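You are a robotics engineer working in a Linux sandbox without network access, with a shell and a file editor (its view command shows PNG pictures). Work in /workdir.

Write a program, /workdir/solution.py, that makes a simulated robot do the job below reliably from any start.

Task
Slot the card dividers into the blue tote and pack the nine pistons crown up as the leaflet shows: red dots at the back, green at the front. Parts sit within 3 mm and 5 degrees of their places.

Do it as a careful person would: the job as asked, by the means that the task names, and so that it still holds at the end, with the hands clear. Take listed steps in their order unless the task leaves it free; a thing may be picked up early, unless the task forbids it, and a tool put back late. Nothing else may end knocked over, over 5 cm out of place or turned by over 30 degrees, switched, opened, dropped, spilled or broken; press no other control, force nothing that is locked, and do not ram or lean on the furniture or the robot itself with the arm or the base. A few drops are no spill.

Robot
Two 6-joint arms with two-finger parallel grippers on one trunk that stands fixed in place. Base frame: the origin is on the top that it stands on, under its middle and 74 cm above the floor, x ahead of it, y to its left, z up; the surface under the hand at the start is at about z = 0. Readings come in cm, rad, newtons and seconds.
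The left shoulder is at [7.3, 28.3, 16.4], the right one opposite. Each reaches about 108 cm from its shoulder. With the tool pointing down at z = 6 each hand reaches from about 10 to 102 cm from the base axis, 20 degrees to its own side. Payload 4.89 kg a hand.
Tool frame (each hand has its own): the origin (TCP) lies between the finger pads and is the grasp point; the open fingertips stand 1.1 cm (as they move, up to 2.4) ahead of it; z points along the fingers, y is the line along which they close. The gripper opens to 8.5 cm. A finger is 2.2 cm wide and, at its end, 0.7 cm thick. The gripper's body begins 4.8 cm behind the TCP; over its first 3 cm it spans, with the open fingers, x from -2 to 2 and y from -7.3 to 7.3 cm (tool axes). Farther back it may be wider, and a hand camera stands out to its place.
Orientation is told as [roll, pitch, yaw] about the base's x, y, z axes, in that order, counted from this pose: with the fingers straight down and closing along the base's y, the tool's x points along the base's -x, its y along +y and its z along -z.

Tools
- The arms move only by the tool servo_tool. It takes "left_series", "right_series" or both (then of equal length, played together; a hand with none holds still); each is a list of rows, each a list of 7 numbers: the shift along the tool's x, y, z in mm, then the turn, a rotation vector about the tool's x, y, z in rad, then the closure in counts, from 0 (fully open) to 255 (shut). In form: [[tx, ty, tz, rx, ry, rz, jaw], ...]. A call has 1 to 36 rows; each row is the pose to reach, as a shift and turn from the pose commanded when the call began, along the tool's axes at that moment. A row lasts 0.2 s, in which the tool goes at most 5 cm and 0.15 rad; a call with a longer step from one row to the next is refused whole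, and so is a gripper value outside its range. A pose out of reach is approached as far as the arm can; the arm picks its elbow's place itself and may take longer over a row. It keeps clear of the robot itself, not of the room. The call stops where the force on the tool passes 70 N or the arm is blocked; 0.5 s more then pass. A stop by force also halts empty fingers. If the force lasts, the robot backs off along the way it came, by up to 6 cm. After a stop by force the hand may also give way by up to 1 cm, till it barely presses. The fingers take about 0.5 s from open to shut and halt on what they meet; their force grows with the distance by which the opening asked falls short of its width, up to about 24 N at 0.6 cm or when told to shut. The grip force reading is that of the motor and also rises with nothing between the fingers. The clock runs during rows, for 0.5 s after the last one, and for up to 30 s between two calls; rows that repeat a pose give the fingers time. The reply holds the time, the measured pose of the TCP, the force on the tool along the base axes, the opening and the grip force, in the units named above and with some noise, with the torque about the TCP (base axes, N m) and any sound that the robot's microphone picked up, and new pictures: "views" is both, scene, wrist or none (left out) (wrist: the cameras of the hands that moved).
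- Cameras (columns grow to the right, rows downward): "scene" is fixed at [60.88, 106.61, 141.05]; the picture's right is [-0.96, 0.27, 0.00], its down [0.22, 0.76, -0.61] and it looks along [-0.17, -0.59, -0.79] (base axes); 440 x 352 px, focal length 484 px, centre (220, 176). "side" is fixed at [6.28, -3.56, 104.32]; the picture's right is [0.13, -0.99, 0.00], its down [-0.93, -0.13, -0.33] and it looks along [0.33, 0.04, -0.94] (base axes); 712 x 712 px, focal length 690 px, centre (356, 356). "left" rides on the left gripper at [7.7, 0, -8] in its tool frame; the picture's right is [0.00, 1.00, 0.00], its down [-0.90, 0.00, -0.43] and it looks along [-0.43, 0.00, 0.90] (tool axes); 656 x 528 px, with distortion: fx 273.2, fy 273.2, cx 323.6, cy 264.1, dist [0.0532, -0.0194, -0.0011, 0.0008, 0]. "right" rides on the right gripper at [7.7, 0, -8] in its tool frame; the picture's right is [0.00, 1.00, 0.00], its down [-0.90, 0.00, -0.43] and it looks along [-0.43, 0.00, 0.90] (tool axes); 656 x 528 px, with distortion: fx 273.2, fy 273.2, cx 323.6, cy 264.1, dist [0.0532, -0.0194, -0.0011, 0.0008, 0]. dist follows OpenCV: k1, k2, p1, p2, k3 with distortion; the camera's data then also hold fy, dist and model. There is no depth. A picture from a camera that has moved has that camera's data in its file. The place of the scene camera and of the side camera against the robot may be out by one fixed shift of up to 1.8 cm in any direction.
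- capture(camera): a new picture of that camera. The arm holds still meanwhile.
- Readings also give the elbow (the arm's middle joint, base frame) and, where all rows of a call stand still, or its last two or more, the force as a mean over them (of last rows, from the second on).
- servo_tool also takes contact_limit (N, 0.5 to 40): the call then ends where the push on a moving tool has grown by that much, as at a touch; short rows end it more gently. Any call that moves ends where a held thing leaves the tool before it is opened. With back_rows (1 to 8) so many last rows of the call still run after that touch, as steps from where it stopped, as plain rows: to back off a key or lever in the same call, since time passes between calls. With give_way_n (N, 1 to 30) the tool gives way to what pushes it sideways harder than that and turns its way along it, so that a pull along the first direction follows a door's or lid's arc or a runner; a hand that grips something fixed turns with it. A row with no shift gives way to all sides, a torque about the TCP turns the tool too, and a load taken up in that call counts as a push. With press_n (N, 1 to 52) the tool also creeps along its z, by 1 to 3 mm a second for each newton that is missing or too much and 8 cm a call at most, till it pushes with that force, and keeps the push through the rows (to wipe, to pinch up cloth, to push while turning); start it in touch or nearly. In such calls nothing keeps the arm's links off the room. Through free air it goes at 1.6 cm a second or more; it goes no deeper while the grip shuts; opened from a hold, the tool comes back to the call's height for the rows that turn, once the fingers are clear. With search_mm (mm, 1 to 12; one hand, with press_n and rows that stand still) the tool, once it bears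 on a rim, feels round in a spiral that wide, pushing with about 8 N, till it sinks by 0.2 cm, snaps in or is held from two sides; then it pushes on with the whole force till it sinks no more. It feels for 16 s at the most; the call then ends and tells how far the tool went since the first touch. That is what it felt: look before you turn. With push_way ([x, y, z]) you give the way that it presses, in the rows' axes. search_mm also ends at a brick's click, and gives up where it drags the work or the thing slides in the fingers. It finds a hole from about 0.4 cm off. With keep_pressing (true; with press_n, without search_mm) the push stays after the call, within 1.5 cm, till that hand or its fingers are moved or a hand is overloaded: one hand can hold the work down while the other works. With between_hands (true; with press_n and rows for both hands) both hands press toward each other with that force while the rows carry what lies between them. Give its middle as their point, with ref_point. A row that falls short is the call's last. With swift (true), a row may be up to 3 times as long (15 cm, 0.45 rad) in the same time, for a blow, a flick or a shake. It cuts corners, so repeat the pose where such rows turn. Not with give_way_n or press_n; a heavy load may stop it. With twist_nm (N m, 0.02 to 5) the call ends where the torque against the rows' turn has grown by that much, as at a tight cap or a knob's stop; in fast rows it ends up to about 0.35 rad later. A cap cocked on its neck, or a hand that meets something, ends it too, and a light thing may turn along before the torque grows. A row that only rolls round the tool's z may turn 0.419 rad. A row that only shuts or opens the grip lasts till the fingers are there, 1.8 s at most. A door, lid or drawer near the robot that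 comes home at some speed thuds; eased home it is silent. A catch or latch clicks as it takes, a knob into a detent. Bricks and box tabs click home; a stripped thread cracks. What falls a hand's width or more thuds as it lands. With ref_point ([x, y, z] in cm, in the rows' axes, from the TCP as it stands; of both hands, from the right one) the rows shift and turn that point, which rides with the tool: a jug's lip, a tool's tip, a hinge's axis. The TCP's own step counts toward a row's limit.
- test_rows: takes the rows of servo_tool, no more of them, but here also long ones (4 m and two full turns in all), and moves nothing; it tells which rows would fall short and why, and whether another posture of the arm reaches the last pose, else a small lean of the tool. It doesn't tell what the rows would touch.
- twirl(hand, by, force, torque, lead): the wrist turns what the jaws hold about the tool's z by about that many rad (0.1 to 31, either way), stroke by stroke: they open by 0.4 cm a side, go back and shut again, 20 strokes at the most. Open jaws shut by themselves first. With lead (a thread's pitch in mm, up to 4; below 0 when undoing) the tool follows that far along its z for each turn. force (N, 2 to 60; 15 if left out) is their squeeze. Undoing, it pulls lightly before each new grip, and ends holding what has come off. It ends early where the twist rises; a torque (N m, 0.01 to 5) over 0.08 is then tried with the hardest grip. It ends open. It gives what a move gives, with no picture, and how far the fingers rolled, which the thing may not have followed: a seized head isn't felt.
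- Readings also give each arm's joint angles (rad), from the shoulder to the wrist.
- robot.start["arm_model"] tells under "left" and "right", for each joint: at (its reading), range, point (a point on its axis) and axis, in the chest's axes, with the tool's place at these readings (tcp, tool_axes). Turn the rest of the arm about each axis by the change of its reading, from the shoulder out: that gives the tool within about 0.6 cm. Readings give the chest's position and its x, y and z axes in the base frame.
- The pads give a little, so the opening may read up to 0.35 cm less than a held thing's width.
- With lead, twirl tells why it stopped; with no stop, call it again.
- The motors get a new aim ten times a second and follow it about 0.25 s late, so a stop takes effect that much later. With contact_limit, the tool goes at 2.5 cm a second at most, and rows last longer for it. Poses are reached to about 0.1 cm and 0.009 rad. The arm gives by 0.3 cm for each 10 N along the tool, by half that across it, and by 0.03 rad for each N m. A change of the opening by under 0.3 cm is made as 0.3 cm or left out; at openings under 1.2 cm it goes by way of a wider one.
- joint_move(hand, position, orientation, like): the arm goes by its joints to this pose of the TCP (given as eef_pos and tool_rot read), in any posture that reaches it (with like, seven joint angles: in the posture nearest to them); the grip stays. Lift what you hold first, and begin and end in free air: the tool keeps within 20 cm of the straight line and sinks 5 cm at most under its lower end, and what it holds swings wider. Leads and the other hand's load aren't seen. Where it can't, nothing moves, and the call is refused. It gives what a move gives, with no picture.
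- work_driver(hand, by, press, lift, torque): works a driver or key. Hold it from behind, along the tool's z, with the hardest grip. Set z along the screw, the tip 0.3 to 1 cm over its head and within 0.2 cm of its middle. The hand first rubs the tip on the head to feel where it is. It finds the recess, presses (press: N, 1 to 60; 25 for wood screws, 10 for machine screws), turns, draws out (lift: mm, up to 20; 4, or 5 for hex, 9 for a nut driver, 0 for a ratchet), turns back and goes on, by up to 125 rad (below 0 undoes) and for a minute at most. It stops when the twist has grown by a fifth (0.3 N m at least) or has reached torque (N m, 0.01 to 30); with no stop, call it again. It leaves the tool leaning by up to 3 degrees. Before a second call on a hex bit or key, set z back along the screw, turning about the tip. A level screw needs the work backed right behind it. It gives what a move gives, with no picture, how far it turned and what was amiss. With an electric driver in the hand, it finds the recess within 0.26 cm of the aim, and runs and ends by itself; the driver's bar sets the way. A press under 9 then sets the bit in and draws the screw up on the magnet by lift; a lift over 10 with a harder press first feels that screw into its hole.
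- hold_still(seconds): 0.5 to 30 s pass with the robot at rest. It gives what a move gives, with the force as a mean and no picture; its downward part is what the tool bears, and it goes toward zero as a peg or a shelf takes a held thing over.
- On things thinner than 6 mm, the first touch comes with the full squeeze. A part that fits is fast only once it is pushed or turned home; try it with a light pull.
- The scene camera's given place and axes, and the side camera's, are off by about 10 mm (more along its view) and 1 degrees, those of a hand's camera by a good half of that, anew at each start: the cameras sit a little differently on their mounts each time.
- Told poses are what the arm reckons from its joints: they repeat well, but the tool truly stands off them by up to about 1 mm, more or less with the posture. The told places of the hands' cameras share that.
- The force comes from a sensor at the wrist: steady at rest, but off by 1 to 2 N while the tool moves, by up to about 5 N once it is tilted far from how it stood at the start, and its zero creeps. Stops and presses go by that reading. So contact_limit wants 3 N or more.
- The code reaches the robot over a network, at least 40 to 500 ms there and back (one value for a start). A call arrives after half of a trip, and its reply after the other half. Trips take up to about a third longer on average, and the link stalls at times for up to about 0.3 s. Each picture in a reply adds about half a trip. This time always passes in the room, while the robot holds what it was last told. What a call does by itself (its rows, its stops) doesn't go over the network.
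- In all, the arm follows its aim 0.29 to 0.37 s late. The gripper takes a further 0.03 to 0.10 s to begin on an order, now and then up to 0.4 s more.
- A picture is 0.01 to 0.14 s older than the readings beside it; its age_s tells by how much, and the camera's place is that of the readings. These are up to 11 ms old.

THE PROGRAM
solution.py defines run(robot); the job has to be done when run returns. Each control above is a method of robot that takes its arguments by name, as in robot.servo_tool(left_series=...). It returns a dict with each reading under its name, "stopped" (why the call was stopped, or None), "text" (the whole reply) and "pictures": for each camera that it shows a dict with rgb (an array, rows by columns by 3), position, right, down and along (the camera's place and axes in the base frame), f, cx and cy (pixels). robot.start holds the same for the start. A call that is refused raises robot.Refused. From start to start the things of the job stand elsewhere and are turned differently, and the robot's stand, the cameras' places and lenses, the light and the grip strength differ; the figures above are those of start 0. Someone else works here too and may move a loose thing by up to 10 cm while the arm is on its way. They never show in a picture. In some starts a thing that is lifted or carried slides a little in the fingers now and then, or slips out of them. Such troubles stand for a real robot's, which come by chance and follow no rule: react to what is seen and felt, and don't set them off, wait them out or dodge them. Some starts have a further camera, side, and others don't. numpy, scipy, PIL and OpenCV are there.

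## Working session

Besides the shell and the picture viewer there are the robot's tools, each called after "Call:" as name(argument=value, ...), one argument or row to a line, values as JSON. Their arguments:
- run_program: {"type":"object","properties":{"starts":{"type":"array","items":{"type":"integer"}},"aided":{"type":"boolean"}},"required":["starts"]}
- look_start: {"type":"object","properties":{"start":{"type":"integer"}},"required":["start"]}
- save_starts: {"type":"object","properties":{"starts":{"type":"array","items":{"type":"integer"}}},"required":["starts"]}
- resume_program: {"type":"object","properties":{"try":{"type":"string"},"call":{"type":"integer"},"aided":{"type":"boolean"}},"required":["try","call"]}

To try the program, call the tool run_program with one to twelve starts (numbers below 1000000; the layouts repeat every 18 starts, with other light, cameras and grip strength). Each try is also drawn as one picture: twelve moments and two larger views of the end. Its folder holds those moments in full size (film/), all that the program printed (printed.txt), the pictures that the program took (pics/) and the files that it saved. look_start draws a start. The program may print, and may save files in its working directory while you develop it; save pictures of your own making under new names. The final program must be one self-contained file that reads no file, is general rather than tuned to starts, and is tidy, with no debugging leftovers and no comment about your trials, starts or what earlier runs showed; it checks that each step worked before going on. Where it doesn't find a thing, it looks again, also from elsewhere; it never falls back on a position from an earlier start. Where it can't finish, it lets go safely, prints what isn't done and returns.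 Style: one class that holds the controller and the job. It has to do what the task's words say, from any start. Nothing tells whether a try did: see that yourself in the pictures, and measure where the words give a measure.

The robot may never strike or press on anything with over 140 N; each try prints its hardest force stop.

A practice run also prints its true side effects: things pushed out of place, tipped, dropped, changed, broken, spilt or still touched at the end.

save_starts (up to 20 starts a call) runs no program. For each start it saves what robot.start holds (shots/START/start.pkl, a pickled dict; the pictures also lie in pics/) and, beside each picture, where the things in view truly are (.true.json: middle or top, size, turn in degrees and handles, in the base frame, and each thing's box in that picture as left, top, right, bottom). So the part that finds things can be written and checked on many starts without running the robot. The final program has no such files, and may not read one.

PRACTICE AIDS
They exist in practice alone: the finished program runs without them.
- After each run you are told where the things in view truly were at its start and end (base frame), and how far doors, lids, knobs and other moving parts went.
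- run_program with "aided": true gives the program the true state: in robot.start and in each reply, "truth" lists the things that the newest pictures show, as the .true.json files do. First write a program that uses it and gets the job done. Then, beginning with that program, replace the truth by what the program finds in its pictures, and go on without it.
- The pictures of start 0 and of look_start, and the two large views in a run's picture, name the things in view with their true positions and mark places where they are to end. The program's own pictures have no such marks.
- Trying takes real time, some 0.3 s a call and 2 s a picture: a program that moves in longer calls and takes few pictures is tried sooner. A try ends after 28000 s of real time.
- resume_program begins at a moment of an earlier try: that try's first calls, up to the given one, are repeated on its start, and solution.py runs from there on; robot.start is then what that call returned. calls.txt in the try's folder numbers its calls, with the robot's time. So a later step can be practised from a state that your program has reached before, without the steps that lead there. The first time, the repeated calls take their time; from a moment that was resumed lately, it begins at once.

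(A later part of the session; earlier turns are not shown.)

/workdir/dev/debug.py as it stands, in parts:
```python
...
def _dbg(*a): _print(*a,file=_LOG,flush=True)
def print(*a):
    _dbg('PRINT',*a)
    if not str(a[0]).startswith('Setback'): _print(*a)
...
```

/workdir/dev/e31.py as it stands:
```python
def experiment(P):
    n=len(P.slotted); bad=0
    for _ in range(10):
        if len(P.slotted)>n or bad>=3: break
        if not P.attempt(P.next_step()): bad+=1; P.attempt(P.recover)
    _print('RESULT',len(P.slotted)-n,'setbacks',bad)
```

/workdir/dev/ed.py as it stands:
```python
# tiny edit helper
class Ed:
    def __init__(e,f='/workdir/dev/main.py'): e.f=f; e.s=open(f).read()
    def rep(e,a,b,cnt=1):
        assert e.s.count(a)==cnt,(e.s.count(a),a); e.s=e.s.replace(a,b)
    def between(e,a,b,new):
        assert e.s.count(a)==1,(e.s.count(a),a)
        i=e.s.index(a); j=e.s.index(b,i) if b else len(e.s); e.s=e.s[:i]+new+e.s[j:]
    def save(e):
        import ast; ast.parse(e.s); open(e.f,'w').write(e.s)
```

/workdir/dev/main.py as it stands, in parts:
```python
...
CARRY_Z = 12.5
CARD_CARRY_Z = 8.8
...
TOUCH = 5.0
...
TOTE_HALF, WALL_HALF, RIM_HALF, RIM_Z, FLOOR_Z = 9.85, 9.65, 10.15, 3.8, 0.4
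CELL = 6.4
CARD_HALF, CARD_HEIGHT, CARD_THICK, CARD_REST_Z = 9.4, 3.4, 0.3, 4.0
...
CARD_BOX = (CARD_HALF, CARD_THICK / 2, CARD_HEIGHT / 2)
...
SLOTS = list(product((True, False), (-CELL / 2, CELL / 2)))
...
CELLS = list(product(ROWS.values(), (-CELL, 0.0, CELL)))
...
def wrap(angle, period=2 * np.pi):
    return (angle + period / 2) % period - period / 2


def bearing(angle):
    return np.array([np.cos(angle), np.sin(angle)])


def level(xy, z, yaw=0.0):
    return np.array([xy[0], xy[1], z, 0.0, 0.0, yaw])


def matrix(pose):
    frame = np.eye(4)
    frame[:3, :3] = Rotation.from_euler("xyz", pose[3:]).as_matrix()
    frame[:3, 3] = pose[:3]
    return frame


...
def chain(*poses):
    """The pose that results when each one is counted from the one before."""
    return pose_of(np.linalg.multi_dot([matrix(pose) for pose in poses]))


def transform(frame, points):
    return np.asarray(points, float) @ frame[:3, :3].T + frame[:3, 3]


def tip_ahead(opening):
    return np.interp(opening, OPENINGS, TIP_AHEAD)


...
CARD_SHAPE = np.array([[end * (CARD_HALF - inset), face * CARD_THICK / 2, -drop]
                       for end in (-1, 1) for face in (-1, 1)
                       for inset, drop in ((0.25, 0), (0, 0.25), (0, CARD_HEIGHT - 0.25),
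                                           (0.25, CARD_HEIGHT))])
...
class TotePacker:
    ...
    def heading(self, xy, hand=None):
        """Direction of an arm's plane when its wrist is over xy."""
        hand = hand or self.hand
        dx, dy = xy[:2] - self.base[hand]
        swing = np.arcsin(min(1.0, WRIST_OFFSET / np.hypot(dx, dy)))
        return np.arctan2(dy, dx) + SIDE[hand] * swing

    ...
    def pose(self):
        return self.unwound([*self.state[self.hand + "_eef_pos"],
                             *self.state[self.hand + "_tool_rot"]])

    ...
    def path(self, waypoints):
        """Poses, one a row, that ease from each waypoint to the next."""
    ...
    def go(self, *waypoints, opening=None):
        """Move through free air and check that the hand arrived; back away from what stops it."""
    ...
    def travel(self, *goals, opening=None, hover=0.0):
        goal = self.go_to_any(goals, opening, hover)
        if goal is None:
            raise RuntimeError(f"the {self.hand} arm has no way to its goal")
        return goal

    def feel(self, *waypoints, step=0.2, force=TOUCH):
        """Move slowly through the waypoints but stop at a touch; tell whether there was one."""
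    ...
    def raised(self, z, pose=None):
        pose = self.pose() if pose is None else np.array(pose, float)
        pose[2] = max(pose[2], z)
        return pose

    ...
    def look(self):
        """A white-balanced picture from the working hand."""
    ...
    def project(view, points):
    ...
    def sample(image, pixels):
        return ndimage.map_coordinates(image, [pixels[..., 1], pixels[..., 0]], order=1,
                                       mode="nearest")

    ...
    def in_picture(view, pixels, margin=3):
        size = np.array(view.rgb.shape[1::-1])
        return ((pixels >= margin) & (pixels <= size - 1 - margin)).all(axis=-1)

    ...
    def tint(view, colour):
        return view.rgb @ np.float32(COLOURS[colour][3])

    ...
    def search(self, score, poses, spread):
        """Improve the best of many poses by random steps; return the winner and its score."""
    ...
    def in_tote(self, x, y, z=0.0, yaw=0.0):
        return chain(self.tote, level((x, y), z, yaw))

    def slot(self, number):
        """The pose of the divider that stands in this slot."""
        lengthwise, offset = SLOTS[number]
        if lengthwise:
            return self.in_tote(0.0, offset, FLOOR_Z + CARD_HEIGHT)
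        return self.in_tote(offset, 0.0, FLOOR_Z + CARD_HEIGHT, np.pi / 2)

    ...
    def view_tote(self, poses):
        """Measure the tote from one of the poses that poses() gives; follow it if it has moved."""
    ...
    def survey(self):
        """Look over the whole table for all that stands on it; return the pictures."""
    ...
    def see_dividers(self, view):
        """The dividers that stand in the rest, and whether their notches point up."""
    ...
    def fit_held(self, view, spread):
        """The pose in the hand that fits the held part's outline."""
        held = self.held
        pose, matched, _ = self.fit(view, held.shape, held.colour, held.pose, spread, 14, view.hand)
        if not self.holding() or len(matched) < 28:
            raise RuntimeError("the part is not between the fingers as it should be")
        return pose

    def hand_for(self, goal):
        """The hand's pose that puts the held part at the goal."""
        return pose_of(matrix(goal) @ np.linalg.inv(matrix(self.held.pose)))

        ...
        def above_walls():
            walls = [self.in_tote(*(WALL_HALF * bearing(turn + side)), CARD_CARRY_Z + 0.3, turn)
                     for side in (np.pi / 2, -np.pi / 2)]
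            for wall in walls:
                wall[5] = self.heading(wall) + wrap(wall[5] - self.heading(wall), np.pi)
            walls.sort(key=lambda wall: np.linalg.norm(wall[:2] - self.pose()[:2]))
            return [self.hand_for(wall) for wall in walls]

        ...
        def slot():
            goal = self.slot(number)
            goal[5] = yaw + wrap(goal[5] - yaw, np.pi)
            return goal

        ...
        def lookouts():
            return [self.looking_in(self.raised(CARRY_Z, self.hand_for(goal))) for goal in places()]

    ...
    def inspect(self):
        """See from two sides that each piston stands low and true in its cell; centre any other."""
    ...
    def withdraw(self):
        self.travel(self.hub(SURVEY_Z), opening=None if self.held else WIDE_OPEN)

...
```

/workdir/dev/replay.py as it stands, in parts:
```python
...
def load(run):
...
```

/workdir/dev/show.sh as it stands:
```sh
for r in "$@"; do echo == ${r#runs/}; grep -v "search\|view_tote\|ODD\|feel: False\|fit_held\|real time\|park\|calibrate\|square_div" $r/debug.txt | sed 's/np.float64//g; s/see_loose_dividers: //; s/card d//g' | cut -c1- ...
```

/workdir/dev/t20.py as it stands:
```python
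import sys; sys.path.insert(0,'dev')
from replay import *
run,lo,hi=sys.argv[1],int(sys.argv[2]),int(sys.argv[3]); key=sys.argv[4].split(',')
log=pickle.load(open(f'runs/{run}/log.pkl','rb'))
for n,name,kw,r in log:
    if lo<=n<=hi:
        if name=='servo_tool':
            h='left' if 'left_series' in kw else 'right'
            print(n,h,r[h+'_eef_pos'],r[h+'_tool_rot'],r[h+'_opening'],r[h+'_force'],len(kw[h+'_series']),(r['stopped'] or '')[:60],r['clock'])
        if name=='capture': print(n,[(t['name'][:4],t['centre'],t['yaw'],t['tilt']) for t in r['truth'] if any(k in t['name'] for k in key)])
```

View /workdir/dev/a.png

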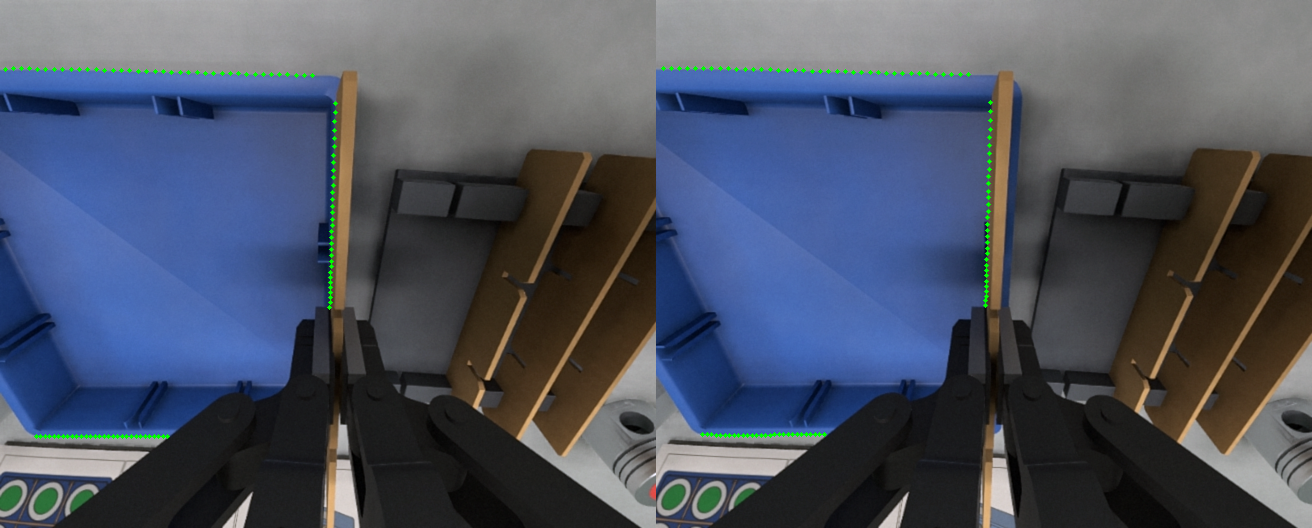

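```bash
cd /workdir && for s in 46 54; do grep -B4 -A3 "Setback" runs/037_start$s/debug.txt | cut -c1-170; done; python - <<'E'
import re,glob,numpy as np,pickle
# tote estimate minus truth at every view_tote of run 037/027, by phase
import sys
E=[]
for d in sorted(glob.glob('/workdir/runs/037_*')+glob.glob('/workdir/runs/027_*')):
    log=pickle.load(open(d+'/log.pkl','rb')); T={n:[t for t in r['truth'] if 'blue' in t['name']] for n,name,kw,r in log if name=='capture'}
    L=open(d+'/debug.txt').read().split('\n')
    for i,l in enumerate(L):
        m=re.search(r'\[(\d+)\] view_tote: \[([^\]]*)\]',l)
        if m and T.get(int(m[1])):
            e=np.array(m[2].split(),float)[:2]-T[int(m[1])][0]['centre'][:2]
            sq=any('square_div' in x for x in L[i:i+4]); E.append((sq,np.abs(e).max()))
E=np.array(E)
for k in (0,1): print('square' if k else 'other',np.round(np.percentile(E[E[:,0]==k,1],[50,90,99,100]),2),(E[:,0]==k).sum())
E
```

```text
   [198] view_tote: [28.818  4.323  0.006]
   [198] fit_held: left red [-0.192 -0.056 -1.076 -0.006 -0.245  0.004] 5.51 err [-0.1   0.01 -0.05] red-do 0
   [201] feel: True short [ 0.052 -0.021  0.39   0.001  0.     0.005] [1.2, -0.2, 0.7]
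   [209] feel: False short [-0.055  0.022 -0.061  0.004  0.002 -0.001] [0.1, -0.3, 0.5]
PRINT Setback: the fingers did not close on the part.
   [223] look_for_pistons: [ 39.79 -11.23] missing 0
   [227] feel: False short [ 0.014 -0.075 -0.041 -0.002  0.    -0.002] [-0.1, -0.4, 0.2]
   [229] fit_held: left yellow [ 0.012 -0.006 -0.74   0.002 -0.     0.002] 5.54 err [-0.14 -0.    0.  ] yellow 0
   [130] fit_held: left card [ 0.932  0.068  0.33  -0.006  0.     0.006] 0.28 err [ 0.05 -0.05 -0.05] card d 180
   [132] feel: False short [ 0.062  0.037 -0.06   0.004 -0.    -0.002] [0.5, 0.1, -0.1]
   [133] feel: True short [ 0.009 -0.053  0.4   -0.004  0.002 -0.002] [0.8, -1.0, 1.5]
   [140] feel: True short [ 0.031 -0.046  0.189 -0.002 -0.002  0.004] [0.6, -0.2, 0.8]
PRINT Setback: a finger met something on its way down.
   [151] look_for_pistons: [ 19.232 -17.168] missing 0
   [155] feel: False short [-0.03  -0.011  0.049 -0.002 -0.002 -0.003] [0.4, -0.3, 0.2]
   [157] fit_held: left red [-0.015 -0.029 -0.85  -0.     0.003 -0.005] 5.6
other [0.08 0.14 0.18 0.19] 359
square [0.08 0.42 0.69 1.27] 97
```

```bash
cd /workdir && python dev/t20.py 037_start46 207 213 yellow | cut -c1-260; python - <<'E'
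import pickle
for r,ns in (('037_start46',(210,)),('037_start54',(140,))):
    for n,name,kw,x in pickle.load(open(f'/workdir/runs/{r}/log.pkl','rb')):
        if n in ns: print(n,[row[6] for row in kw['left_series']][:8],x['text'][:420].replace('\n',' | '))
E
python - <<'E'
import pickle,glob,numpy as np
O=[]
for d in glob.glob('/workdir/runs/037_*'):
    for n,name,kw,r in pickle.load(open(d+'/log.pkl','rb')):
        if name=='servo_tool':
            for h in('left','right'):
                s=kw.get(h+'_series')
                if s and len(s)==6 and not any(s[-1][:6]) and s[-1][6]>s[0][6] and s[-1][6]<200: O.append((r[h+'_opening'],r[h+'_grasp_force']))
O=np.array(sorted(O)); print(len(O),O[:4].tolist(),O[-8:].tolist())
E
```

```text
207 left [39.82, -11.29, 12.5] [-0.005, 0.0, -0.785] 7.16 [0.1, -0.2, 0.4] 7  422.8
208 [('yell', [36.8, -21.5, 2.4], 65.0, 0), ('yell', [39.9, -11.3, 2.4], 95.0, 0), ('yell', [16.7, 36.6, 2.4], -18.0, 0)]
209 left [39.79, -11.23, 5.51] [0.004, 0.002, -0.786] 7.16 [0.1, -0.3, 0.5] 19  428.2
210 left [39.79, -11.23, 5.51] [0.004, 0.002, -0.786] 4.36 [-0.1, -0.6, 0.3] 6  430.7
212 left [39.79, -11.24, 5.5] [0.004, 0.002, -0.786] 6.86 [0.1, -0.2, 0.3] 3  433.7
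213 left [39.78, -11.22, 12.54] [0.004, 0.002, -0.786] 6.86 [-0.3, -0.4, -0.6] 6  435.8
210 [76, 76, 76, 123, 123, 123] clock: 430.7 | left_eef_pos: [39.79, -11.23, 5.51] | left_tool_rot: [0.004, 0.002, -0.786] | left_force: [-0.1, -0.6, 0.3] | left_mean force: [0.07, -0.32, 0.36] | left_torque: [0.08, -0.02, 0.01] | left_opening: 4.36 | left_grasp_force: 0.0 | left_joint angles: [0.792, 0.504, 0.0, 1.721, 2.224, 1.574, 0.007] | left_elbow: [19.89, 26.89, 53.58] | right_eef_pos: [0.64, -18.46, 71.8] | right_tool_rot: [-0.005, -0.002, 1.196] | right_force: [0
140 [41, 41, 41, 41, 41, 41, 41, 41] clock: 234.8 | left_eef_pos: [19.08, -16.91, 5.76] | left_tool_rot: [-0.002, -0.002, -0.781] | left_force: [0.6, -0.2, 0.8] | left_torque: [0.04, 0.1, 0.0] | left_opening: 7.15 | left_grasp_force: 0.2 | left_joint angles: [1.127, 0.447, 0.0, 1.808, 2.258, 1.569, 0.347] | left_elbow: [13.29, 25.11, 54.7] | right_eef_pos: [0.81, -18.41, 71.89] | right_tool_rot: [-0.002, -0.002, 1.198] | right_force: [0.2, 0.3, -0.5] | right_torque: [-0.01, 0.
107 [[4.36, 0.0], [4.41, 0.9], [5.51, 31.2], [5.51, 43.0]] [[5.6, 34.1], [5.6, 34.4], [5.6, 38.3], [5.6, 38.3], [5.61, 30.4], [5.61, 30.8], [5.61, 31.0], [5.61, 31.0]]
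```

```bash
cd /workdir && cat > /tmp/p.py <<'E'
import sys; sys.path.insert(0,'/workdir/dev')
from ed import Ed
e=Ed()
# a divider's edge is not the tote's edge
e.rep("""        good = (contrast > 12) & self.in_picture(view, pixels)
        return points""","""        good = (contrast > 12) & self.in_picture(view, pixels)
        if colour == "blue":                # a divider in front of the tote makes a false edge
            good &= self.sample(self.mask(view, "card"), pixels + 3 * normals) < 0.5
        return points""")
e.between("        def above_walls():","        card = chain(self.pose(), self.held.pose)","""        def lookouts(offset=CELL / 2):
            places = [self.in_tote(*(offset * bearing(turn + side)), CARD_CARRY_Z + 0.3, turn)
                      for side in (np.pi / 2, -np.pi / 2)]
            for place in places:
                place[5] = self.heading(place) + wrap(place[5] - self.heading(place), np.pi)
            places.sort(key=lambda place: np.linalg.norm(place[:2] - self.pose()[:2]))
            return [self.hand_for(place) for place in places]

        view, _ = self.view_tote(lookouts)
        self.held.pose = self.fit_held(view, [0.5, 0.1, 0, 0, 0, 0.01])
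        above = self.travel(*lookouts(WALL_HALF + 0.1))
        touched = self.feel(above - [0, 0, 2.7, 0, 0, 0], step=0.15, force=2 * TOUCH)
""")
# the dividers known to stand in the rest
e.rep("""        self.rest = None
        self.held = None
""","""        self.rest = None
        self.waiting = []
        self.held = None
""")
e.rep('''walls and rails, and of the slotted dividers."""''','''walls and rails, and of the known dividers."""''')
e.rep("""        boxes += [(matrix(self.slot(k)) @ matrix(level((0, 0), -CARD_HEIGHT / 2)), CARD_BOX)
                  for k in range(len(self.slotted))]
""","""        boxes += [(frame @ matrix(level((0, 0), -CARD_HEIGHT / 2)), CARD_BOX)
                  for frame in self.known_dividers()]
""")
e.rep("""    def fit_tote(self, view):""","""    def known_dividers(self):
        \"\"\"Frames of the dividers that are slotted or were last seen waiting in the rest.\"\"\"
        return [matrix(pose) for pose in [*map(self.slot, range(len(self.slotted))), *self.waiting]]

    def fit_tote(self, view):""")
e.between("    def see_loose_dividers(","            soft = [","""    def see_loose_dividers(self, views, place):
        \"\"\"The dividers round a place that are not yet known, whether they stand or lie.

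        Each one is given as the frame of its middle, with z towards the notches.
        \"\"\"
        masks = [self.mask(view, "card") for view in views]
        known, found = self.known_dividers(), []
        spots = self.random.uniform([-15, -15, 0], [15, 15, 6], (200000, 3)) + [*place[:2], 0]
        for _ in range(len(SLOTS) - len(known)):
            for (view, mask), frame in product(zip(views, masks), known):
                hull = cv2.convexHull(np.int32(self.project(view, transform(frame, CARD_SHAPE)).round()))
                cover = cv2.dilate(cv2.fillPoly(np.zeros_like(mask), [hull], 1), np.ones((5, 5)))
                mask[cover * mask > 0] = 0.3
""")
e.between("            frames = [matrix(pose), matrix(chain(pose","            known = [found[-1]","""            found.append(max([matrix(pose), matrix(chain(pose, [0, 0, 0, np.pi, 0, 0]))],
                             key=lambda frame: sum(self.notch_contrast(view, frame) for view in views)))
""")
e.rep("""    def see_loose_dividers(""","""    def notch_contrast(self, view, frame):
        \"\"\"How clearly two notches show towards the z of a divider whose middle has this frame.\"\"\"
        points = [[x + dx, 0, z] for x in (-CELL / 2, CELL / 2) for z in (0.6, 1.0, 1.4)
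                  for dx in np.linspace(-0.9, 0.9, 19)]
        tints = self.sample(self.tint(view, "card"), self.project(view, transform(frame, points)))
        tints = np.maximum(tints, 0).reshape(6, -1)
        return (np.minimum(tints[:, 0], tints[:, -1]) - tints[:, 4:-4].min(axis=1)).clip(0).sum()

    def see_loose_dividers(""")
e.rep("""        dividers = [d.pose for d in self.see_dividers(self.look()) if d.notches_up == notches_up]
        if not dividers:
            self.lost_at = self.rest
            raise RuntimeError("no divider of that kind stands in the rest")
        card = min(dividers, key=self.off_tote)
""","""        dividers = self.see_dividers(self.look())
        card = min((d.pose for d in dividers if d.notches_up == notches_up), key=self.off_tote,
                   default=None)
        self.waiting = [d.pose for d in dividers if d.pose is not card]
        if card is None:
            self.lost_at = self.rest
            raise RuntimeError("no divider of that kind stands in the rest")
""")
e.rep("""        self.fit_tote(views[0])
        cards =""","""        for view in views:
            self.fit_tote(view)
        cards =""")
e.rep("""            if len(cards) + number < len(SLOTS):
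                self.survey()""","""            if not cards:
                self.survey()""")
e.rep("(2.2, 3.0) if flat else (1.4, 2.2)","(2.2, 3.0) if flat else (1.0, 1.6)")
e.save()
E
python /tmp/p.py && cat > dev/t42.py <<'E'
# stray search on recorded view triples: pose and notch direction against the truth
import sys,re; sys.path.insert(0,'dev')
from replay import *
for run in sys.argv[1:]:
    P,caps,view=load(run)
    ns=[int(m[1]) for m in re.finditer(r'\[(\d+)\] see_loose',open('runs/'+run+'/debug.txt').read())][:int(2+4*('49' in run))]
    for n in ns:
        cs=[c for c in caps if c.n<=n][-3:]; vs=[view(c) for c in cs]; d=P.snap
        P.slotted=d['slotted']; P.rest=d['rest']; place=d['lost_at']
        if place is None: continue
        T=[t for t in cs[-1].r['truth'] if 'card' in t['name']]
        P.waiting=[M.level(t['centre'],4.0,np.radians(t['yaw']+90)) for t in T if abs(t['centre'][2]-2.3)<0.06 and min(t['tilt'],180-t['tilt'])<3 and abs(t['centre'][0]-P.rest[0])<0.8][:3-len(P.slotted)]
        for F in P.see_loose_dividers(vs,place):
            t=min(T,key=lambda t:np.linalg.norm(t['centre']-F[:3,3])); G=F@M.matrix([0,0,0,np.pi,0,0])
            print(run,n,len(P.waiting),'err',np.round(F[:3,3]-t['centre'],1),'tilt',round(np.degrees(np.arccos(F[2,2]))),t['tilt'],'notch',[round(sum(P.notch_contrast(v,X) for v in vs)) for X in (F,G)])
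E
python dev/t42.py 037_start49 029_start34 030_start35 031_start36 033_start44 034_start38 2>&1 | tail -30
```

```text
037_start49 68 3 err [ 0.1 -0.4  0. ] tilt 13 0 notch [614, 49]
037_start49 84 3 err [ 0.2 -0.4  0. ] tilt 13 0 notch [681, 49]
037_start49 172 2 err [-0.2 -0.1 -0.3] tilt 5 0 notch [337, 28]
037_start49 184 2 err [-0.1  0.1 -0.1] tilt 3 0 notch [539, 10]
037_start49 196 2 err [-0.   0.2 -0.1] tilt 3 0 notch [535, 5]
029_start34 113 1 err [-0.  -0.1 -0. ] tilt 87 90 notch [1386, 11]
030_start35 84 2 err [ 0.1  0.1 -0. ] tilt 88 90 notch [1070, 4]
030_start35 102 2 err [ 0.1  0.1 -0. ] tilt 90 90 notch [1176, 4]
031_start36 114 2 err [0.  0.2 0.1] tilt 1 0 notch [595, 18]
033_start44 104 2 err [ 0.  0. -0.] tilt 90 90 notch [1044, 5]
033_start44 123 2 err [ 0.   0.1 -0. ] tilt 89 90 notch [1118, 5]
034_start38 132 0 err [ 0.1  0.  -0. ] tilt 104 103 notch [792, 7]
034_start38 150 0 err [ 0.   0.1 -0.1] tilt 104 103 notch [769, 6]
```

```bash
cd /workdir && python - <<'E'
s=open('dev/mkm.py').read()
s=s.replace("    r=[x[3]","""    d['begun']=True
    if 'waiting' not in d:
        import re
        L=[eval(m[2]) for m in re.finditer(r'\\[(\\d+)\\] see_dividers: (.*)',open(run+'/debug.txt').read()) if int(m[1])<=call][-1]
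        due=[x for x in L if x[1]==(len(d['slotted'])<2)]; pick=min(due,key=lambda x:x[0][1]) if due else None
        d['waiting']=[np.array([x[0][0],x[0][1],4,0,0,x[0][2]]) for x in L if x is not pick]
    r=[x[3]""")
open('dev/mkm.py','w').write(s)
E
python dev/mkm.py e31.py $(cat dev/cases.txt) 037_start49:57 && echo ok
```

```text
ok
```

Call:
resume_program(
  try="037_start49",
  call=57,
  aided=true,
)

```text
start 49: the program ran to its end; ended at 189 s after 35 calls; force stops 0; side effects: none; picture: runs/038_start49/film.png
truly, at the start (base frame, cm): blue piston tote middle [29.2, -0.3, 1.9], turned -86.0 degrees; card divider middle [29.7, 25.9, 2.3], turned -90.0 degrees; card divider middle [29.7, 22.3, 2.3], turned -90.0 degrees; card divider middle [29.7, 18.7, 2.3], turned -90.0 degrees; card divider middle [29.7, 15.1, 2.3], turned -90.0 degrees; red-dot piston middle [19.9, -16.2, 2.4], turned -75.0 degrees; red-dot piston middle [40.4, 34.2, 2.4], turned -60.0 degrees; red-dot piston middle [13.5, -26.7, 2.4], turned -21.0 degrees; yellow-dot piston middle [42.0, -27.4, 2.4], turned 47.0 degrees; yellow-dot piston middle [40.0, -16.4, 2.4], turned 96.0 degrees; yellow-dot piston middle [23.3, 37.2, 2.4], turned 151.0 degrees; green-dot piston middle [32.0, -18.7, 2.4], turned -174.0 degrees; green-dot piston middle [20.2, -39.1, 2.4], turned -124.0 degrees; green-dot piston middle [30.9, -28.8, 2.4], turned -97.0 degrees; tote leaflet middle [56.4, 3.4, 13.3], turned -90.0 degrees; divider rest middle [29.7, 20.5, 1.0], turned -90.0 degrees
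truly, at the end (base frame, cm): blue piston tote middle [29.2, 0.1, 1.9], turned -86.0 degrees; card divider middle [29.7, 25.9, 2.3], turned -90.0 degrees; card divider middle [29.7, 22.3, 2.3], turned -90.0 degrees; card divider middle [29.7, 18.7, 2.3], turned -90.0 degrees; card divider middle [28.7, 8.3, 2.1], turned -86.0 degrees; red-dot piston middle [19.9, -16.2, 2.4], turned -75.0 degrees; red-dot piston middle [40.4, 34.2, 2.4], turned -60.0 degrees; red-dot piston middle [13.5, -26.7, 2.4], turned -21.0 degrees; yellow-dot piston middle [42.0, -27.4, 2.4], turned 47.0 degrees; yellow-dot piston middle [40.0, -16.4, 2.4], turned 96.0 degrees; yellow-dot piston middle [23.3, 37.2, 2.4], turned 151.0 degrees; green-dot piston middle [32.0, -18.7, 2.4], turned -174.0 degrees; green-dot piston middle [20.2, -39.1, 2.4], turned -124.0 degrees; green-dot piston middle [30.9, -28.8, 2.4], turned -97.0 degrees; divider rest middle [29.7, 20.5, 1.0], turned -90.0 degrees; tote leaflet middle [56.4, 3.4, 13.3], turned -90.0 degrees
RESULT 0 setbacks 3
real time 62 cpu 34 calls 92 []
```

Call:
resume_program(
  try="028_start33",
  call=99,
  aided=true,
)

```text
start 33: the program ran to its end; ended at 299 s after 52 calls; force stops 0; side effects: none; picture: runs/039_start33/film.png
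truly, at the start (base frame, cm): 
truly, at the end (base frame, cm): blue piston tote middle [27.8, -1.7, 1.9], turned -86.0 degrees; card divider middle [30.6, 24.3, 2.3], turned -92.0 degrees; card divider middle [24.6, -2.1, 2.1], turned -175.0 degrees; card divider middle [27.5, 1.4, 2.1], turned -85.0 degrees; card divider middle [28.0, -5.0, 2.1], turned -85.0 degrees; red-dot piston middle [27.7, -17.5, 2.4], turned -90.0 degrees; red-dot piston middle [41.8, 38.4, 2.4], turned -59.0 degrees; red-dot piston middle [17.7, -29.8, 2.4], turned 9.0 degrees; yellow-dot piston middle [43.5, -26.0, 2.4], turned 73.0 degrees; yellow-dot piston middle [44.8, -16.8, 2.4], turned 83.0 degrees; yellow-dot piston middle [23.3, 33.9, 2.4], turned 155.0 degrees; green-dot piston middle [36.0, -17.3, 2.4], turned -175.0 degrees; green-dot piston middle [33.9, -37.1, 2.4], turned -41.0 degrees; green-dot piston middle [28.6, -27.6, 2.4], turned -84.0 degrees; divider rest middle [30.5, 18.9, 1.0], turned -92.0 degrees; tote leaflet middle [60.9, 5.3, 13.3], turned -92.0 degrees
RESULT 1 setbacks 1
real time 61 cpu 17 calls 151 []
```

Call:
resume_program(
  try="028_start44",
  call=94,
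  aided=true,
)

```text
start 44: the program ran to its end; ended at 377 s after 55 calls; force stops 0; side effects: none; picture: runs/040_start44/film.png
truly, at the start (base frame, cm): blue piston tote middle [20.4, 9.4, 1.9], turned -86.0 degrees; card divider middle [24.7, 35.9, 2.3], turned -90.0 degrees; card divider middle [24.7, 32.3, 2.3], turned -90.0 degrees; card divider middle [24.7, 28.7, 2.3], turned -90.0 degrees; card divider middle [24.7, 25.1, 2.3], turned -90.0 degrees; red-dot piston middle [16.9, -5.5, 2.4], turned -177.0 degrees; red-dot piston middle [40.7, 36.9, 2.4], turned -15.0 degrees; red-dot piston middle [11.4, -26.6, 2.4], turned -9.0 degrees; yellow-dot piston middle [26.7, -16.5, 2.4], turned 51.0 degrees; yellow-dot piston middle [35.9, 0.6, 2.4], turned 89.0 degrees; yellow-dot piston middle [20.6, 45.8, 2.4], turned 143.0 degrees; green-dot piston middle [26.9, -6.8, 2.4], turned 154.0 degrees; green-dot piston middle [36.4, -22.2, 2.4], turned -97.0 degrees; green-dot piston middle [8.5, -11.5, 2.4], turned -93.0 degrees; tote leaflet middle [52.0, -1.1, 13.3], turned -90.0 degrees
truly, at the end (base frame, cm): blue piston tote middle [20.4, 9.4, 1.9], turned -86.0 degrees; card divider middle [24.7, 35.9, 2.3], turned -90.0 degrees; card divider middle [24.7, 32.3, 2.3], turned -90.0 degrees; card divider middle [24.3, 29.4, 2.1], turned -112.0 degrees; card divider middle [20.6, 6.3, 2.1], turned -86.0 degrees; red-dot piston middle [16.9, -5.5, 2.4], turned -177.0 degrees; red-dot piston middle [40.7, 36.9, 2.4], turned -15.0 degrees; red-dot piston middle [11.4, -26.6, 2.4], turned -9.0 degrees; yellow-dot piston middle [26.7, -16.5, 2.4], turned 51.0 degrees; yellow-dot piston middle [35.9, 0.6, 2.4], turned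 89.0 degrees; yellow-dot piston middle [20.6, 45.8, 2.4], turned 143.0 degrees; green-dot piston middle [26.9, -6.8, 2.4], turned 154.0 degrees; green-dot piston middle [36.4, -22.2, 2.4], turned -97.0 degrees; green-dot piston middle [8.5, -11.5, 2.4], turned -93.0 degrees; divider rest middle [24.7, 30.5, 1.0], turned -90.0 degrees; tote leaflet middle [52.0, -1.1, 13.3], turned -90.0 degrees
RESULT 0 setbacks 3
real time 80 cpu 29 calls 149 []
```

Call:
resume_program(
  try="028_start41",
  call=148,
  aided=true,
)

```text
start 41: the program ran to its end; ended at 322 s after 33 calls; force stops 0; side effects: none; picture: runs/041_start41/film.png
truly, at the start (base frame, cm): blue piston tote middle [28.6, 0.3, 1.9], turned -93.0 degrees; card divider middle [34.7, 25.9, 2.3], turned -90.0 degrees; card divider middle [34.7, 22.3, 2.3], turned -90.0 degrees; card divider middle [34.7, 18.7, 2.3], turned -90.0 degrees; card divider middle [34.7, 15.1, 2.3], turned -90.0 degrees; red-dot piston middle [20.0, -18.0, 2.4], turned -90.0 degrees; red-dot piston middle [45.6, 34.5, 2.4], turned -30.0 degrees; red-dot piston middle [22.3, -35.8, 2.4], turned -172.0 degrees; yellow-dot piston middle [36.7, -26.5, 2.4], turned 51.0 degrees; yellow-dot piston middle [46.3, -22.9, 2.4], turned 75.0 degrees; yellow-dot piston middle [20.1, 35.3, 2.4], turned 123.0 degrees; green-dot piston middle [36.6, -16.9, 2.4], turned 171.0 degrees; green-dot piston middle [46.9, -35.6, 2.4], turned -170.0 degrees; green-dot piston middle [20.0, -25.6, 2.4], turned -79.0 degrees; tote leaflet middle [62.1, -2.8, 13.3], turned -91.0 degrees; divider rest middle [34.7, 20.5, 1.0], turned -90.0 degrees
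truly, at the end (base frame, cm): blue piston tote middle [28.5, 0.4, 1.9], turned -93.0 degrees; card divider middle [31.7, 0.2, 2.1], turned 177.0 degrees; card divider middle [25.3, 0.5, 2.1], turned 177.0 degrees; card divider middle [28.6, 3.5, 2.1], turned -93.0 degrees; card divider middle [28.3, -2.9, 2.1], turned -93.0 degrees; red-dot piston middle [20.0, -18.0, 2.4], turned -90.0 degrees; red-dot piston middle [45.6, 34.5, 2.4], turned -30.0 degrees; red-dot piston middle [22.3, -35.8, 2.4], turned -172.0 degrees; yellow-dot piston middle [36.7, -26.5, 2.4], turned 51.0 degrees; yellow-dot piston middle [46.3, -22.9, 2.4], turned 75.0 degrees; yellow-dot piston middle [20.1, 35.3, 2.4], turned 123.0 degrees; green-dot piston middle [36.6, -16.9, 2.4], turned 171.0 degrees; green-dot piston middle [46.9, -35.6, 2.4], turned -170.0 degrees; green-dot piston middle [20.0, -25.6, 2.4], turned -79.0 degrees; divider rest middle [34.7, 20.0, 1.0], turned -90.0 degrees; tote leaflet middle [62.1, -2.8, 13.3], turned -91.0 degrees
RESULT 1 setbacks 0
real time 48 cpu 16 calls 181 []
```

Call:
resume_program(
  try="028_start43",
  call=51,
  aided=true,
)

```text
start 43: the program ran to its end; ended at 151 s after 32 calls; force stops 0; side effects: none; picture: runs/042_start43/film.png
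truly, at the start (base frame, cm): blue piston tote middle [29.8, -0.4, 1.9], turned -88.0 degrees; card divider middle [34.7, 25.9, 2.3], turned -90.0 degrees; card divider middle [34.7, 22.3, 2.3], turned -90.0 degrees; card divider middle [34.7, 18.7, 2.3], turned -90.0 degrees; card divider middle [34.7, 15.1, 2.3], turned -90.0 degrees; red-dot piston middle [21.9, -16.8, 2.4], turned -72.0 degrees; red-dot piston middle [51.9, 35.3, 2.4], turned 16.0 degrees; red-dot piston middle [21.3, -37.4, 2.4], turned 21.0 degrees; yellow-dot piston middle [36.7, -26.5, 2.4], turned 51.0 degrees; yellow-dot piston middle [45.4, -6.5, 2.4], turned -83.0 degrees; yellow-dot piston middle [17.3, 28.5, 2.4], turned 143.0 degrees; green-dot piston middle [34.4, -16.9, 2.4], turned -73.0 degrees; green-dot piston middle [45.6, -32.2, 2.4], turned -116.0 degrees; green-dot piston middle [17.4, -25.5, 2.4], turned -86.0 degrees; tote leaflet middle [62.5, -0.3, 13.3], turned -89.0 degrees; divider rest middle [34.7, 20.5, 1.0], turned -90.0 degrees
truly, at the end (base frame, cm): blue piston tote middle [29.7, -0.4, 1.9], turned -88.0 degrees; card divider middle [34.7, 25.9, 2.3], turned -90.0 degrees; card divider middle [34.7, 22.3, 2.3], turned -90.0 degrees; card divider middle [34.7, 18.7, 2.3], turned -90.0 degrees; card divider middle [29.8, -3.6, 2.1], turned -88.0 degrees; red-dot piston middle [21.9, -16.8, 2.4], turned -72.0 degrees; red-dot piston middle [51.9, 35.3, 2.4], turned 16.0 degrees; red-dot piston middle [21.3, -37.4, 2.4], turned 21.0 degrees; yellow-dot piston middle [36.7, -26.5, 2.4], turned 51.0 degrees; yellow-dot piston middle [45.4, -6.5, 2.4], turned -83.0 degrees; yellow-dot piston middle [17.3, 28.5, 2.4], turned 143.0 degrees; green-dot piston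 middle [34.4, -16.9, 2.4], turned -73.0 degrees; green-dot piston middle [45.6, -32.2, 2.4], turned -116.0 degrees; green-dot piston middle [17.4, -25.5, 2.4], turned -86.0 degrees; divider rest middle [34.7, 20.5, 1.0], turned -90.0 degrees; tote leaflet middle [62.5, -0.3, 13.3], turned -89.0 degrees
RESULT 1 setbacks 0
real time 41 cpu 15 calls 83 []
```

```bash
cd /workdir && bash dev/show.sh runs/038_* runs/039_* runs/040_* runs/041_* runs/042_* | cut -c1-170
```

```text
== 038_start49
   [66] STRAY [([28.8, 7.9, 2.2], 12, (1.5))] []
PRINT Setback: no finger gets under the divider's edge.
   [78] STRAY [([28.8, 7.9, 2.2], 13, (1.5))] []
PRINT Setback: no finger gets under the divider's edge.
   [90] STRAY [([28.6, 8.1, 2.1], 6, (1.5))] []
PRINT Setback: no finger gets under the divider's edge.
== 039_start33
   [108] STRAY [([33.3, 12.1, 2.4], 179, (3.6))] []
   !! 115 servo_tool stopped in row 5 (left hand): the held thing left the tool; the comman [32.4, 12.63, 10.92] [0.75, -18.74, 71.84]
PRINT Setback: a move was cut short (stopped in row 5 (left hand): the held thing left the tool; the commanded pose is now the measured one).
   [128] STRAY [([33.2, 12.0, 2.4], 179, (3.6))] []
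   [141] feel: True short [-0.025  0.021  0.894  0.002  0.004  0.002] [0.8, -0.9, 1.8]
   [148] feel: True short [ 0.032 -0.006  0.4   -0.002 -0.002  0.003] [0.3, -0.6, 1.4]
== 040_start44
   [104] STRAY [([23.5, 24.2, 2.1], 90, (1.4))] [('', [23.5, 24.2, 2.1], -70.0, 90, [1.9, 2.2])]
   [106] go_to_any: [20.61 20.95  6.23  0.5   0.01  0.01]
PRINT Setback: the fingers did not close on the part.
   [123] STRAY [([23.8, 26.5, 2.1], 88, (1.5))] [('', [23.8, 26.5, 2.1], -56.0, 90, [1.9, 2.2])]
   [126] go_to_any: [25.13 23.33  6.4  -0.5  -0.    2.92]
   [128] feel: True short [-0.896 -4.132 -0.737  0.001 -0.002 -0.004] [-0.7, -0.2, 2.2]
PRINT Setback: a finger met something on its way to the divider.
   [139] STRAY [([23.8, 26.5, 2.1], 91, (1.4))] [('', [23.8, 26.5, 2.1], -56.0, 90, [1.9, 2.2])]
   [142] go_to_any: [24.18 23.54  6.34 -0.5  -0.    2.92]
PRINT Setback: the fingers did not close on the part.
== 041_start41
   [158] STRAY [([38.3, -0.0, 5.5], 178, (6.7))] [('', [38.2, 0.0, 5.5], 178.0, 180, [3.8, 7.2])]
   [171] feel: True short [ 0.029 -0.07   0.843 -0.005 -0.007  0.001] [-0.1, 0.0, 1.2]
   [178] feel: True short [ 0.039  0.022  0.38  -0.003  0.    -0.001] [0.2, 0.1, 0.9]
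== 042_start43
   [60] STRAY [([32.9, 13.1, 3.7], 0, (2.8))] [('', [32.9, 13.0, 3.6], -89.0, 0, [1.9, 5.3])]
   [73] feel: True short [ 0.067 -0.003  1.381 -0.004 -0.009 -0.002] [0.3, 0.3, 2.1]
   [80] feel: True short [-0.033 -0.007  0.33  -0.002 -0.002 -0.002] [0.0, 0.1, 0.8]
```

```bash
cd /workdir && cat > /tmp/p.py <<'E'
import sys; sys.path.insert(0,'/workdir/dev')
from ed import Ed
e=Ed()
e.rep("""                                    taken_at=self.pose())""","""                                    taken_at=self.pose(), bias=np.zeros(6))""")
e.rep("except (RuntimeError, self.robot.Refused) as trouble:","except (RuntimeError, ValueError, self.robot.Refused) as trouble:")
e.rep("""                views.append(self.look())
        return views

    def pistons_missing""","""                views.append(self.look())
        return views if len(views) > 1 else []

    def pistons_missing""")
e.rep("""        if len(views) < 2:
            return
        self.pistons =""","""        if not views:
            return
        self.pistons =""")
e.rep("""        cards = sorted(self.see_loose_dividers(views, place), key=self.astray, reverse=True)
""","""        cards = self.see_loose_dividers(views, place) if views else []
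        cards.sort(key=self.astray, reverse=True)
""")
e.rep("""        return np.sort(details, axis=0)[-2]""","""        return np.sort(details, axis=0)[-2:][0]""")
e.save()
E
python /tmp/p.py && cat > dev/e32.py <<'E'
def _errs(P):
    T=P.robot.truth; t=[t for t in T if 'blue' in t['name']][0]
    return [np.round((np.array(p['centre'][:2])-min((P.in_tote(*c)[:2] for c in CELLS),key=lambda c:np.linalg.norm(c-p['centre'][:2]))),2).tolist() for p in T if 'dot' in p['name']]
def experiment(P):
    P.inspect(); _dbg('ERR',_errs(P))
    # shove three pistons into a corner of their cells, then let the program deal with it
    for cell,k in ((CELLS[0],0),(CELLS[4],1),(CELLS[8],3)):
        pose=P.in_tote(*cell, RIM_Z + 0.5 + tip_ahead(5.6), (k+0.5)*np.pi/2); d=bearing(pose[5]+np.pi/2)
        pose[5]=P.heading(pose)+wrap(pose[5]-P.heading(pose),np.pi)
        P.travel(pose,opening=7.0,hover=CARRY_Z); P.feel(pose,step=0.4); P.feel(pose+level(1.15*d,0),step=0.1,force=3); P.go(pose); P.go(P.raised(CARRY_Z))
    P.done=False; P.inspections=0
    while not P.done: P.inspect(); _dbg('ERR',_errs(P),P.done)
    P.withdraw()
E
python dev/mkm.py e32.py 037_start48:345 && tail -5 runs/037_start48/debug.txt | cut -c1-150; tail -14 runs/037_start48/calls.txt | cut -c1-80
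```

```text
   [342] feel: True short [ 0.011 -0.043  0.447 -0.     0.001  0.004] [-0.8, -0.4, 0.6]
   [349] view_tote: [26.286  5.465 -0.015]
   [353] view_tote: [26.243  5.502 -0.016]
PRINT Done: four dividers are slotted and nine pistons are packed.
PRINT real time 351 cpu 17 calls 355 []
342 666.2 s servo_tool
343 668.2 s servo_tool
344 669.7 s servo_tool
345 671.6 s servo_tool
346 671.8 s capture
347 672.3 s test_rows
348 677.3 s servo_tool
349 677.4 s capture
350 678.0 s test_rows
351 684.5 s servo_tool
352 686.9 s servo_tool
353 687.0 s capture
354 687.6 s test_rows
355 693.3 s servo_tool
```

```bash
cd /workdir && grep -c "bias=np.zeros(6)" dev/main.py && grep -n "RuntimeError, ValueError" dev/main.py && grep -c "shove three pistons" solution.py && python -c "import ast;ast.parse(open('solution.py').read());print('parses')" && ls runs | tail -3
```

```text
1
1482:        except (RuntimeError, ValueError, self.robot.Refused) as trouble:
1
parses
040_start44
041_start41
042_start43
```

Call:
resume_program(
  try="037_start48",
  call=345,
  aided=true,
)

```text
start 48: the program ran to its end; ended at 819 s after 58 calls; force stops 0; side effects: none; picture: runs/043_start48/film.png
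truly, at the start (base frame, cm): blue piston tote middle [26.3, 5.5, 1.9], turned -91.0 degrees; card divider middle [29.7, 30.9, 2.3], turned -90.0 degrees; card divider middle [29.7, 27.3, 2.3], turned -90.0 degrees; card divider middle [29.7, 23.7, 2.3], turned -90.0 degrees; card divider middle [29.7, 20.1, 2.3], turned -90.0 degrees; red-dot piston middle [12.8, -12.2, 2.4], turned -119.0 degrees; red-dot piston middle [39.3, 39.2, 2.4], turned -25.0 degrees; red-dot piston middle [10.7, -27.8, 2.4], turned -5.0 degrees; yellow-dot piston middle [31.7, -21.5, 2.4], turned 51.0 degrees; yellow-dot piston middle [40.2, -18.6, 2.4], turned 86.0 degrees; yellow-dot piston middle [26.7, 43.7, 2.4], turned 149.0 degrees; green-dot piston middle [27.6, -11.5, 2.4], turned 94.0 degrees; green-dot piston middle [41.4, -30.9, 2.4], turned -156.0 degrees; green-dot piston middle [20.9, -25.6, 2.4], turned -85.0 degrees; tote leaflet middle [55.9, 0.8, 13.3], turned -92.0 degrees
truly, at the end (base frame, cm): blue piston tote middle [26.2, 5.4, 1.9], turned -91.0 degrees; card divider middle [29.4, 5.3, 2.1], turned -1.0 degrees; card divider middle [23.0, 5.5, 2.1], turned -1.0 degrees; card divider middle [26.3, 8.6, 2.1], turned -91.0 degrees; card divider middle [26.2, 2.2, 2.1], turned -91.0 degrees; red-dot piston middle [32.8, 11.6, 2.8], turned -180.0 degrees; red-dot piston middle [32.4, -1.0, 2.8], turned -27.0 degrees; red-dot piston middle [32.8, 5.2, 2.8], turned 38.0 degrees; yellow-dot piston middle [26.2, 5.4, 2.8], turned 51.0 degrees; yellow-dot piston middle [26.4, 11.8, 2.8], turned 86.0 degrees; yellow-dot piston middle [26.1, -1.0, 2.8], turned 148.0 degrees; green-dot piston middle [20.1, 12.0, 2.8], turned 94.0 degrees; green-dot piston middle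 [19.8, 5.5, 2.8], turned -157.0 degrees; green-dot piston middle [19.8, -0.9, 2.8], turned -86.0 degrees; tote leaflet middle [55.9, 0.8, 13.3], turned -92.0 degrees; divider rest middle [29.7, 25.8, 1.0], turned -89.0 degrees
real time 60 cpu 5 calls 403 []
```

```bash
cd /workdir && ls runs | tail -1; grep -v "view_tote" runs/$(ls runs | tail -1)/debug.txt | cut -c1-200
```

```text
043_start48
ERR [[0.05, -0.18], [0.05, -0.18], [0.15, -0.18], [0.05, -0.08], [0.05, -0.08], [-0.05, -0.08], [0.05, -0.08], [-0.05, -0.08], [0.05, -0.09]]
   [356] feel: False short [ 0.014  0.008  0.019 -0.002 -0.002 -0.004] [-0.9, -0.2, 0.2]
   [357] feel: False short [ 0.024 -0.118  0.029  0.002  0.004 -0.005] [0.3, -2.0, -0.4]
   [362] feel: False short [ 0.022 -0.023  0.059  0.003 -0.002  0.002] [-0.8, -0.4, 0.2]
   [363] feel: False short [ 0.008  0.047 -0.061  0.003 -0.002  0.002] [-0.6, 0.4, 0.6]
   [368] feel: False short [ 0.019  0.026  0.019 -0.003 -0.002  0.003] [-0.6, -0.3, 0.2]
   [369] feel: False short [-0.067 -0.074  0.019  0.002  0.005 -0.006] [-2.1, -0.7, 0.0]
   [382] feel: False short [ 0.009  0.034  0.069 -0.005 -0.002  0.001] [-1.0, 0.2, 0.3]
   [384] centre_piston: NUDGE ((6.4, -6.4), array([-0.275,  0.275]))
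   [387] feel: False short [-0.024 -0.018 -0.001  0.003  0.    -0.004] [-1.1, 0.4, -0.2]
   [389] centre_piston: NUDGE ((0.0, 0.0), array([-0.279, -0.234]))
   [392] feel: False short [-0.007  0.011 -0.001  0.002  0.    -0.004] [-1.1, -0.4, 0.2]
   [394] centre_piston: NUDGE ((-6.4, 6.4), array([0.288, 0.221]))
ERR [[0.05, -0.19], [-0.34, 0.2], [0.16, -0.2], [-0.24, -0.3], [0.05, -0.1], [-0.04, -0.1], [0.35, 0.1], [-0.04, -0.1], [0.06, -0.1]] False
ERR [[0.03, -0.17], [-0.16, 0.02], [0.14, -0.18], [-0.07, -0.08], [0.03, -0.08], [-0.07, -0.08], [0.13, 0.02], [-0.07, -0.08], [0.03, -0.08]] True
PRINT real time 60 cpu 5 calls 403 []
```

```bash
cd /workdir && python - <<'E'
import ast,re
s=open('dev/main.py').read(); t=ast.parse(s)
names=[]
for n in t.body:
    if isinstance(n,ast.Assign):
        for x in ast.walk(n.targets[0]):
            if isinstance(x,ast.Name): names.append(x.id)
for n in ast.walk(t):
    if isinstance(n,ast.FunctionDef): names.append(n.name)
print('unused',[n for n in names if len(re.findall(r'\b'+n+r'\b',s))<2])
for f in ast.walk(t):
    if isinstance(f,ast.FunctionDef):
        st={x.id for x in ast.walk(f) if isinstance(x,ast.Name) and isinstance(x.ctx,ast.Store)}|{a.arg for a in f.args.args}
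        ld={x.id for x in ast.walk(f) if isinstance(x,ast.Name) and isinstance(x.ctx,ast.Load)}
        if st-ld-{'_','self'}: print(f.name,st-ld-{'_','self'})
L=s.split('\n'); print('long',[(i+1,len(l)) for i,l in enumerate(L) if len(l)>100])
print('no doc',[f.name for f in ast.walk(t) if isinstance(f,ast.FunctionDef) and not ast.get_docstring(f) and f.end_lineno-f.lineno>8])
print([l.strip() for l in L if re.search(r'start\b|trial|debug|open\(|truth|TODO',l)])
E
```

```text
unused ['__init__']
long [(239, 105), (326, 106), (755, 102), (804, 105), (808, 105), (815, 103), (863, 101), (890, 102), (967, 105), (971, 105), (980, 104), (1097, 102), (1126, 102), (1128, 108), (1263, 104), (1279, 104), (1296, 101), (1381, 101), (1391, 101), (1430, 103), (1445, 102)]
no doc ['__init__', 'pick_divider', 'pick_piston', 'pack_piston', 'run']
['self.state = robot.start', 'self.base = {hand: np.array(robot.start["arm_model"][hand]["point"][0][:2])', 'start = self.pose()', 'turned = np.abs(np.array(poses)[:36, 5] - start[5]) > 2.8', 'way = np.array([start] + poses[:count])', 'for start, end in zip(shape[ring], shape[np.roll(ring, -1)]):', 'count = int(np.linalg.norm(end - start) / 0.3) + 1', 'points += [start + (end - start) * (k + 0.5) / count for k in range(count)]', 'along += [(end - start) * 0.01 / count] * count', 'start = self.travel(*(option[2][0] for option in options[:20]), hover=CARRY_Z)', '_, opening, poses, edge = next(option for option in options if option[2][0] is start)', 'if self.feel(start, step=0.4) or self.feel(*poses[1:], step=0.1):']
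```

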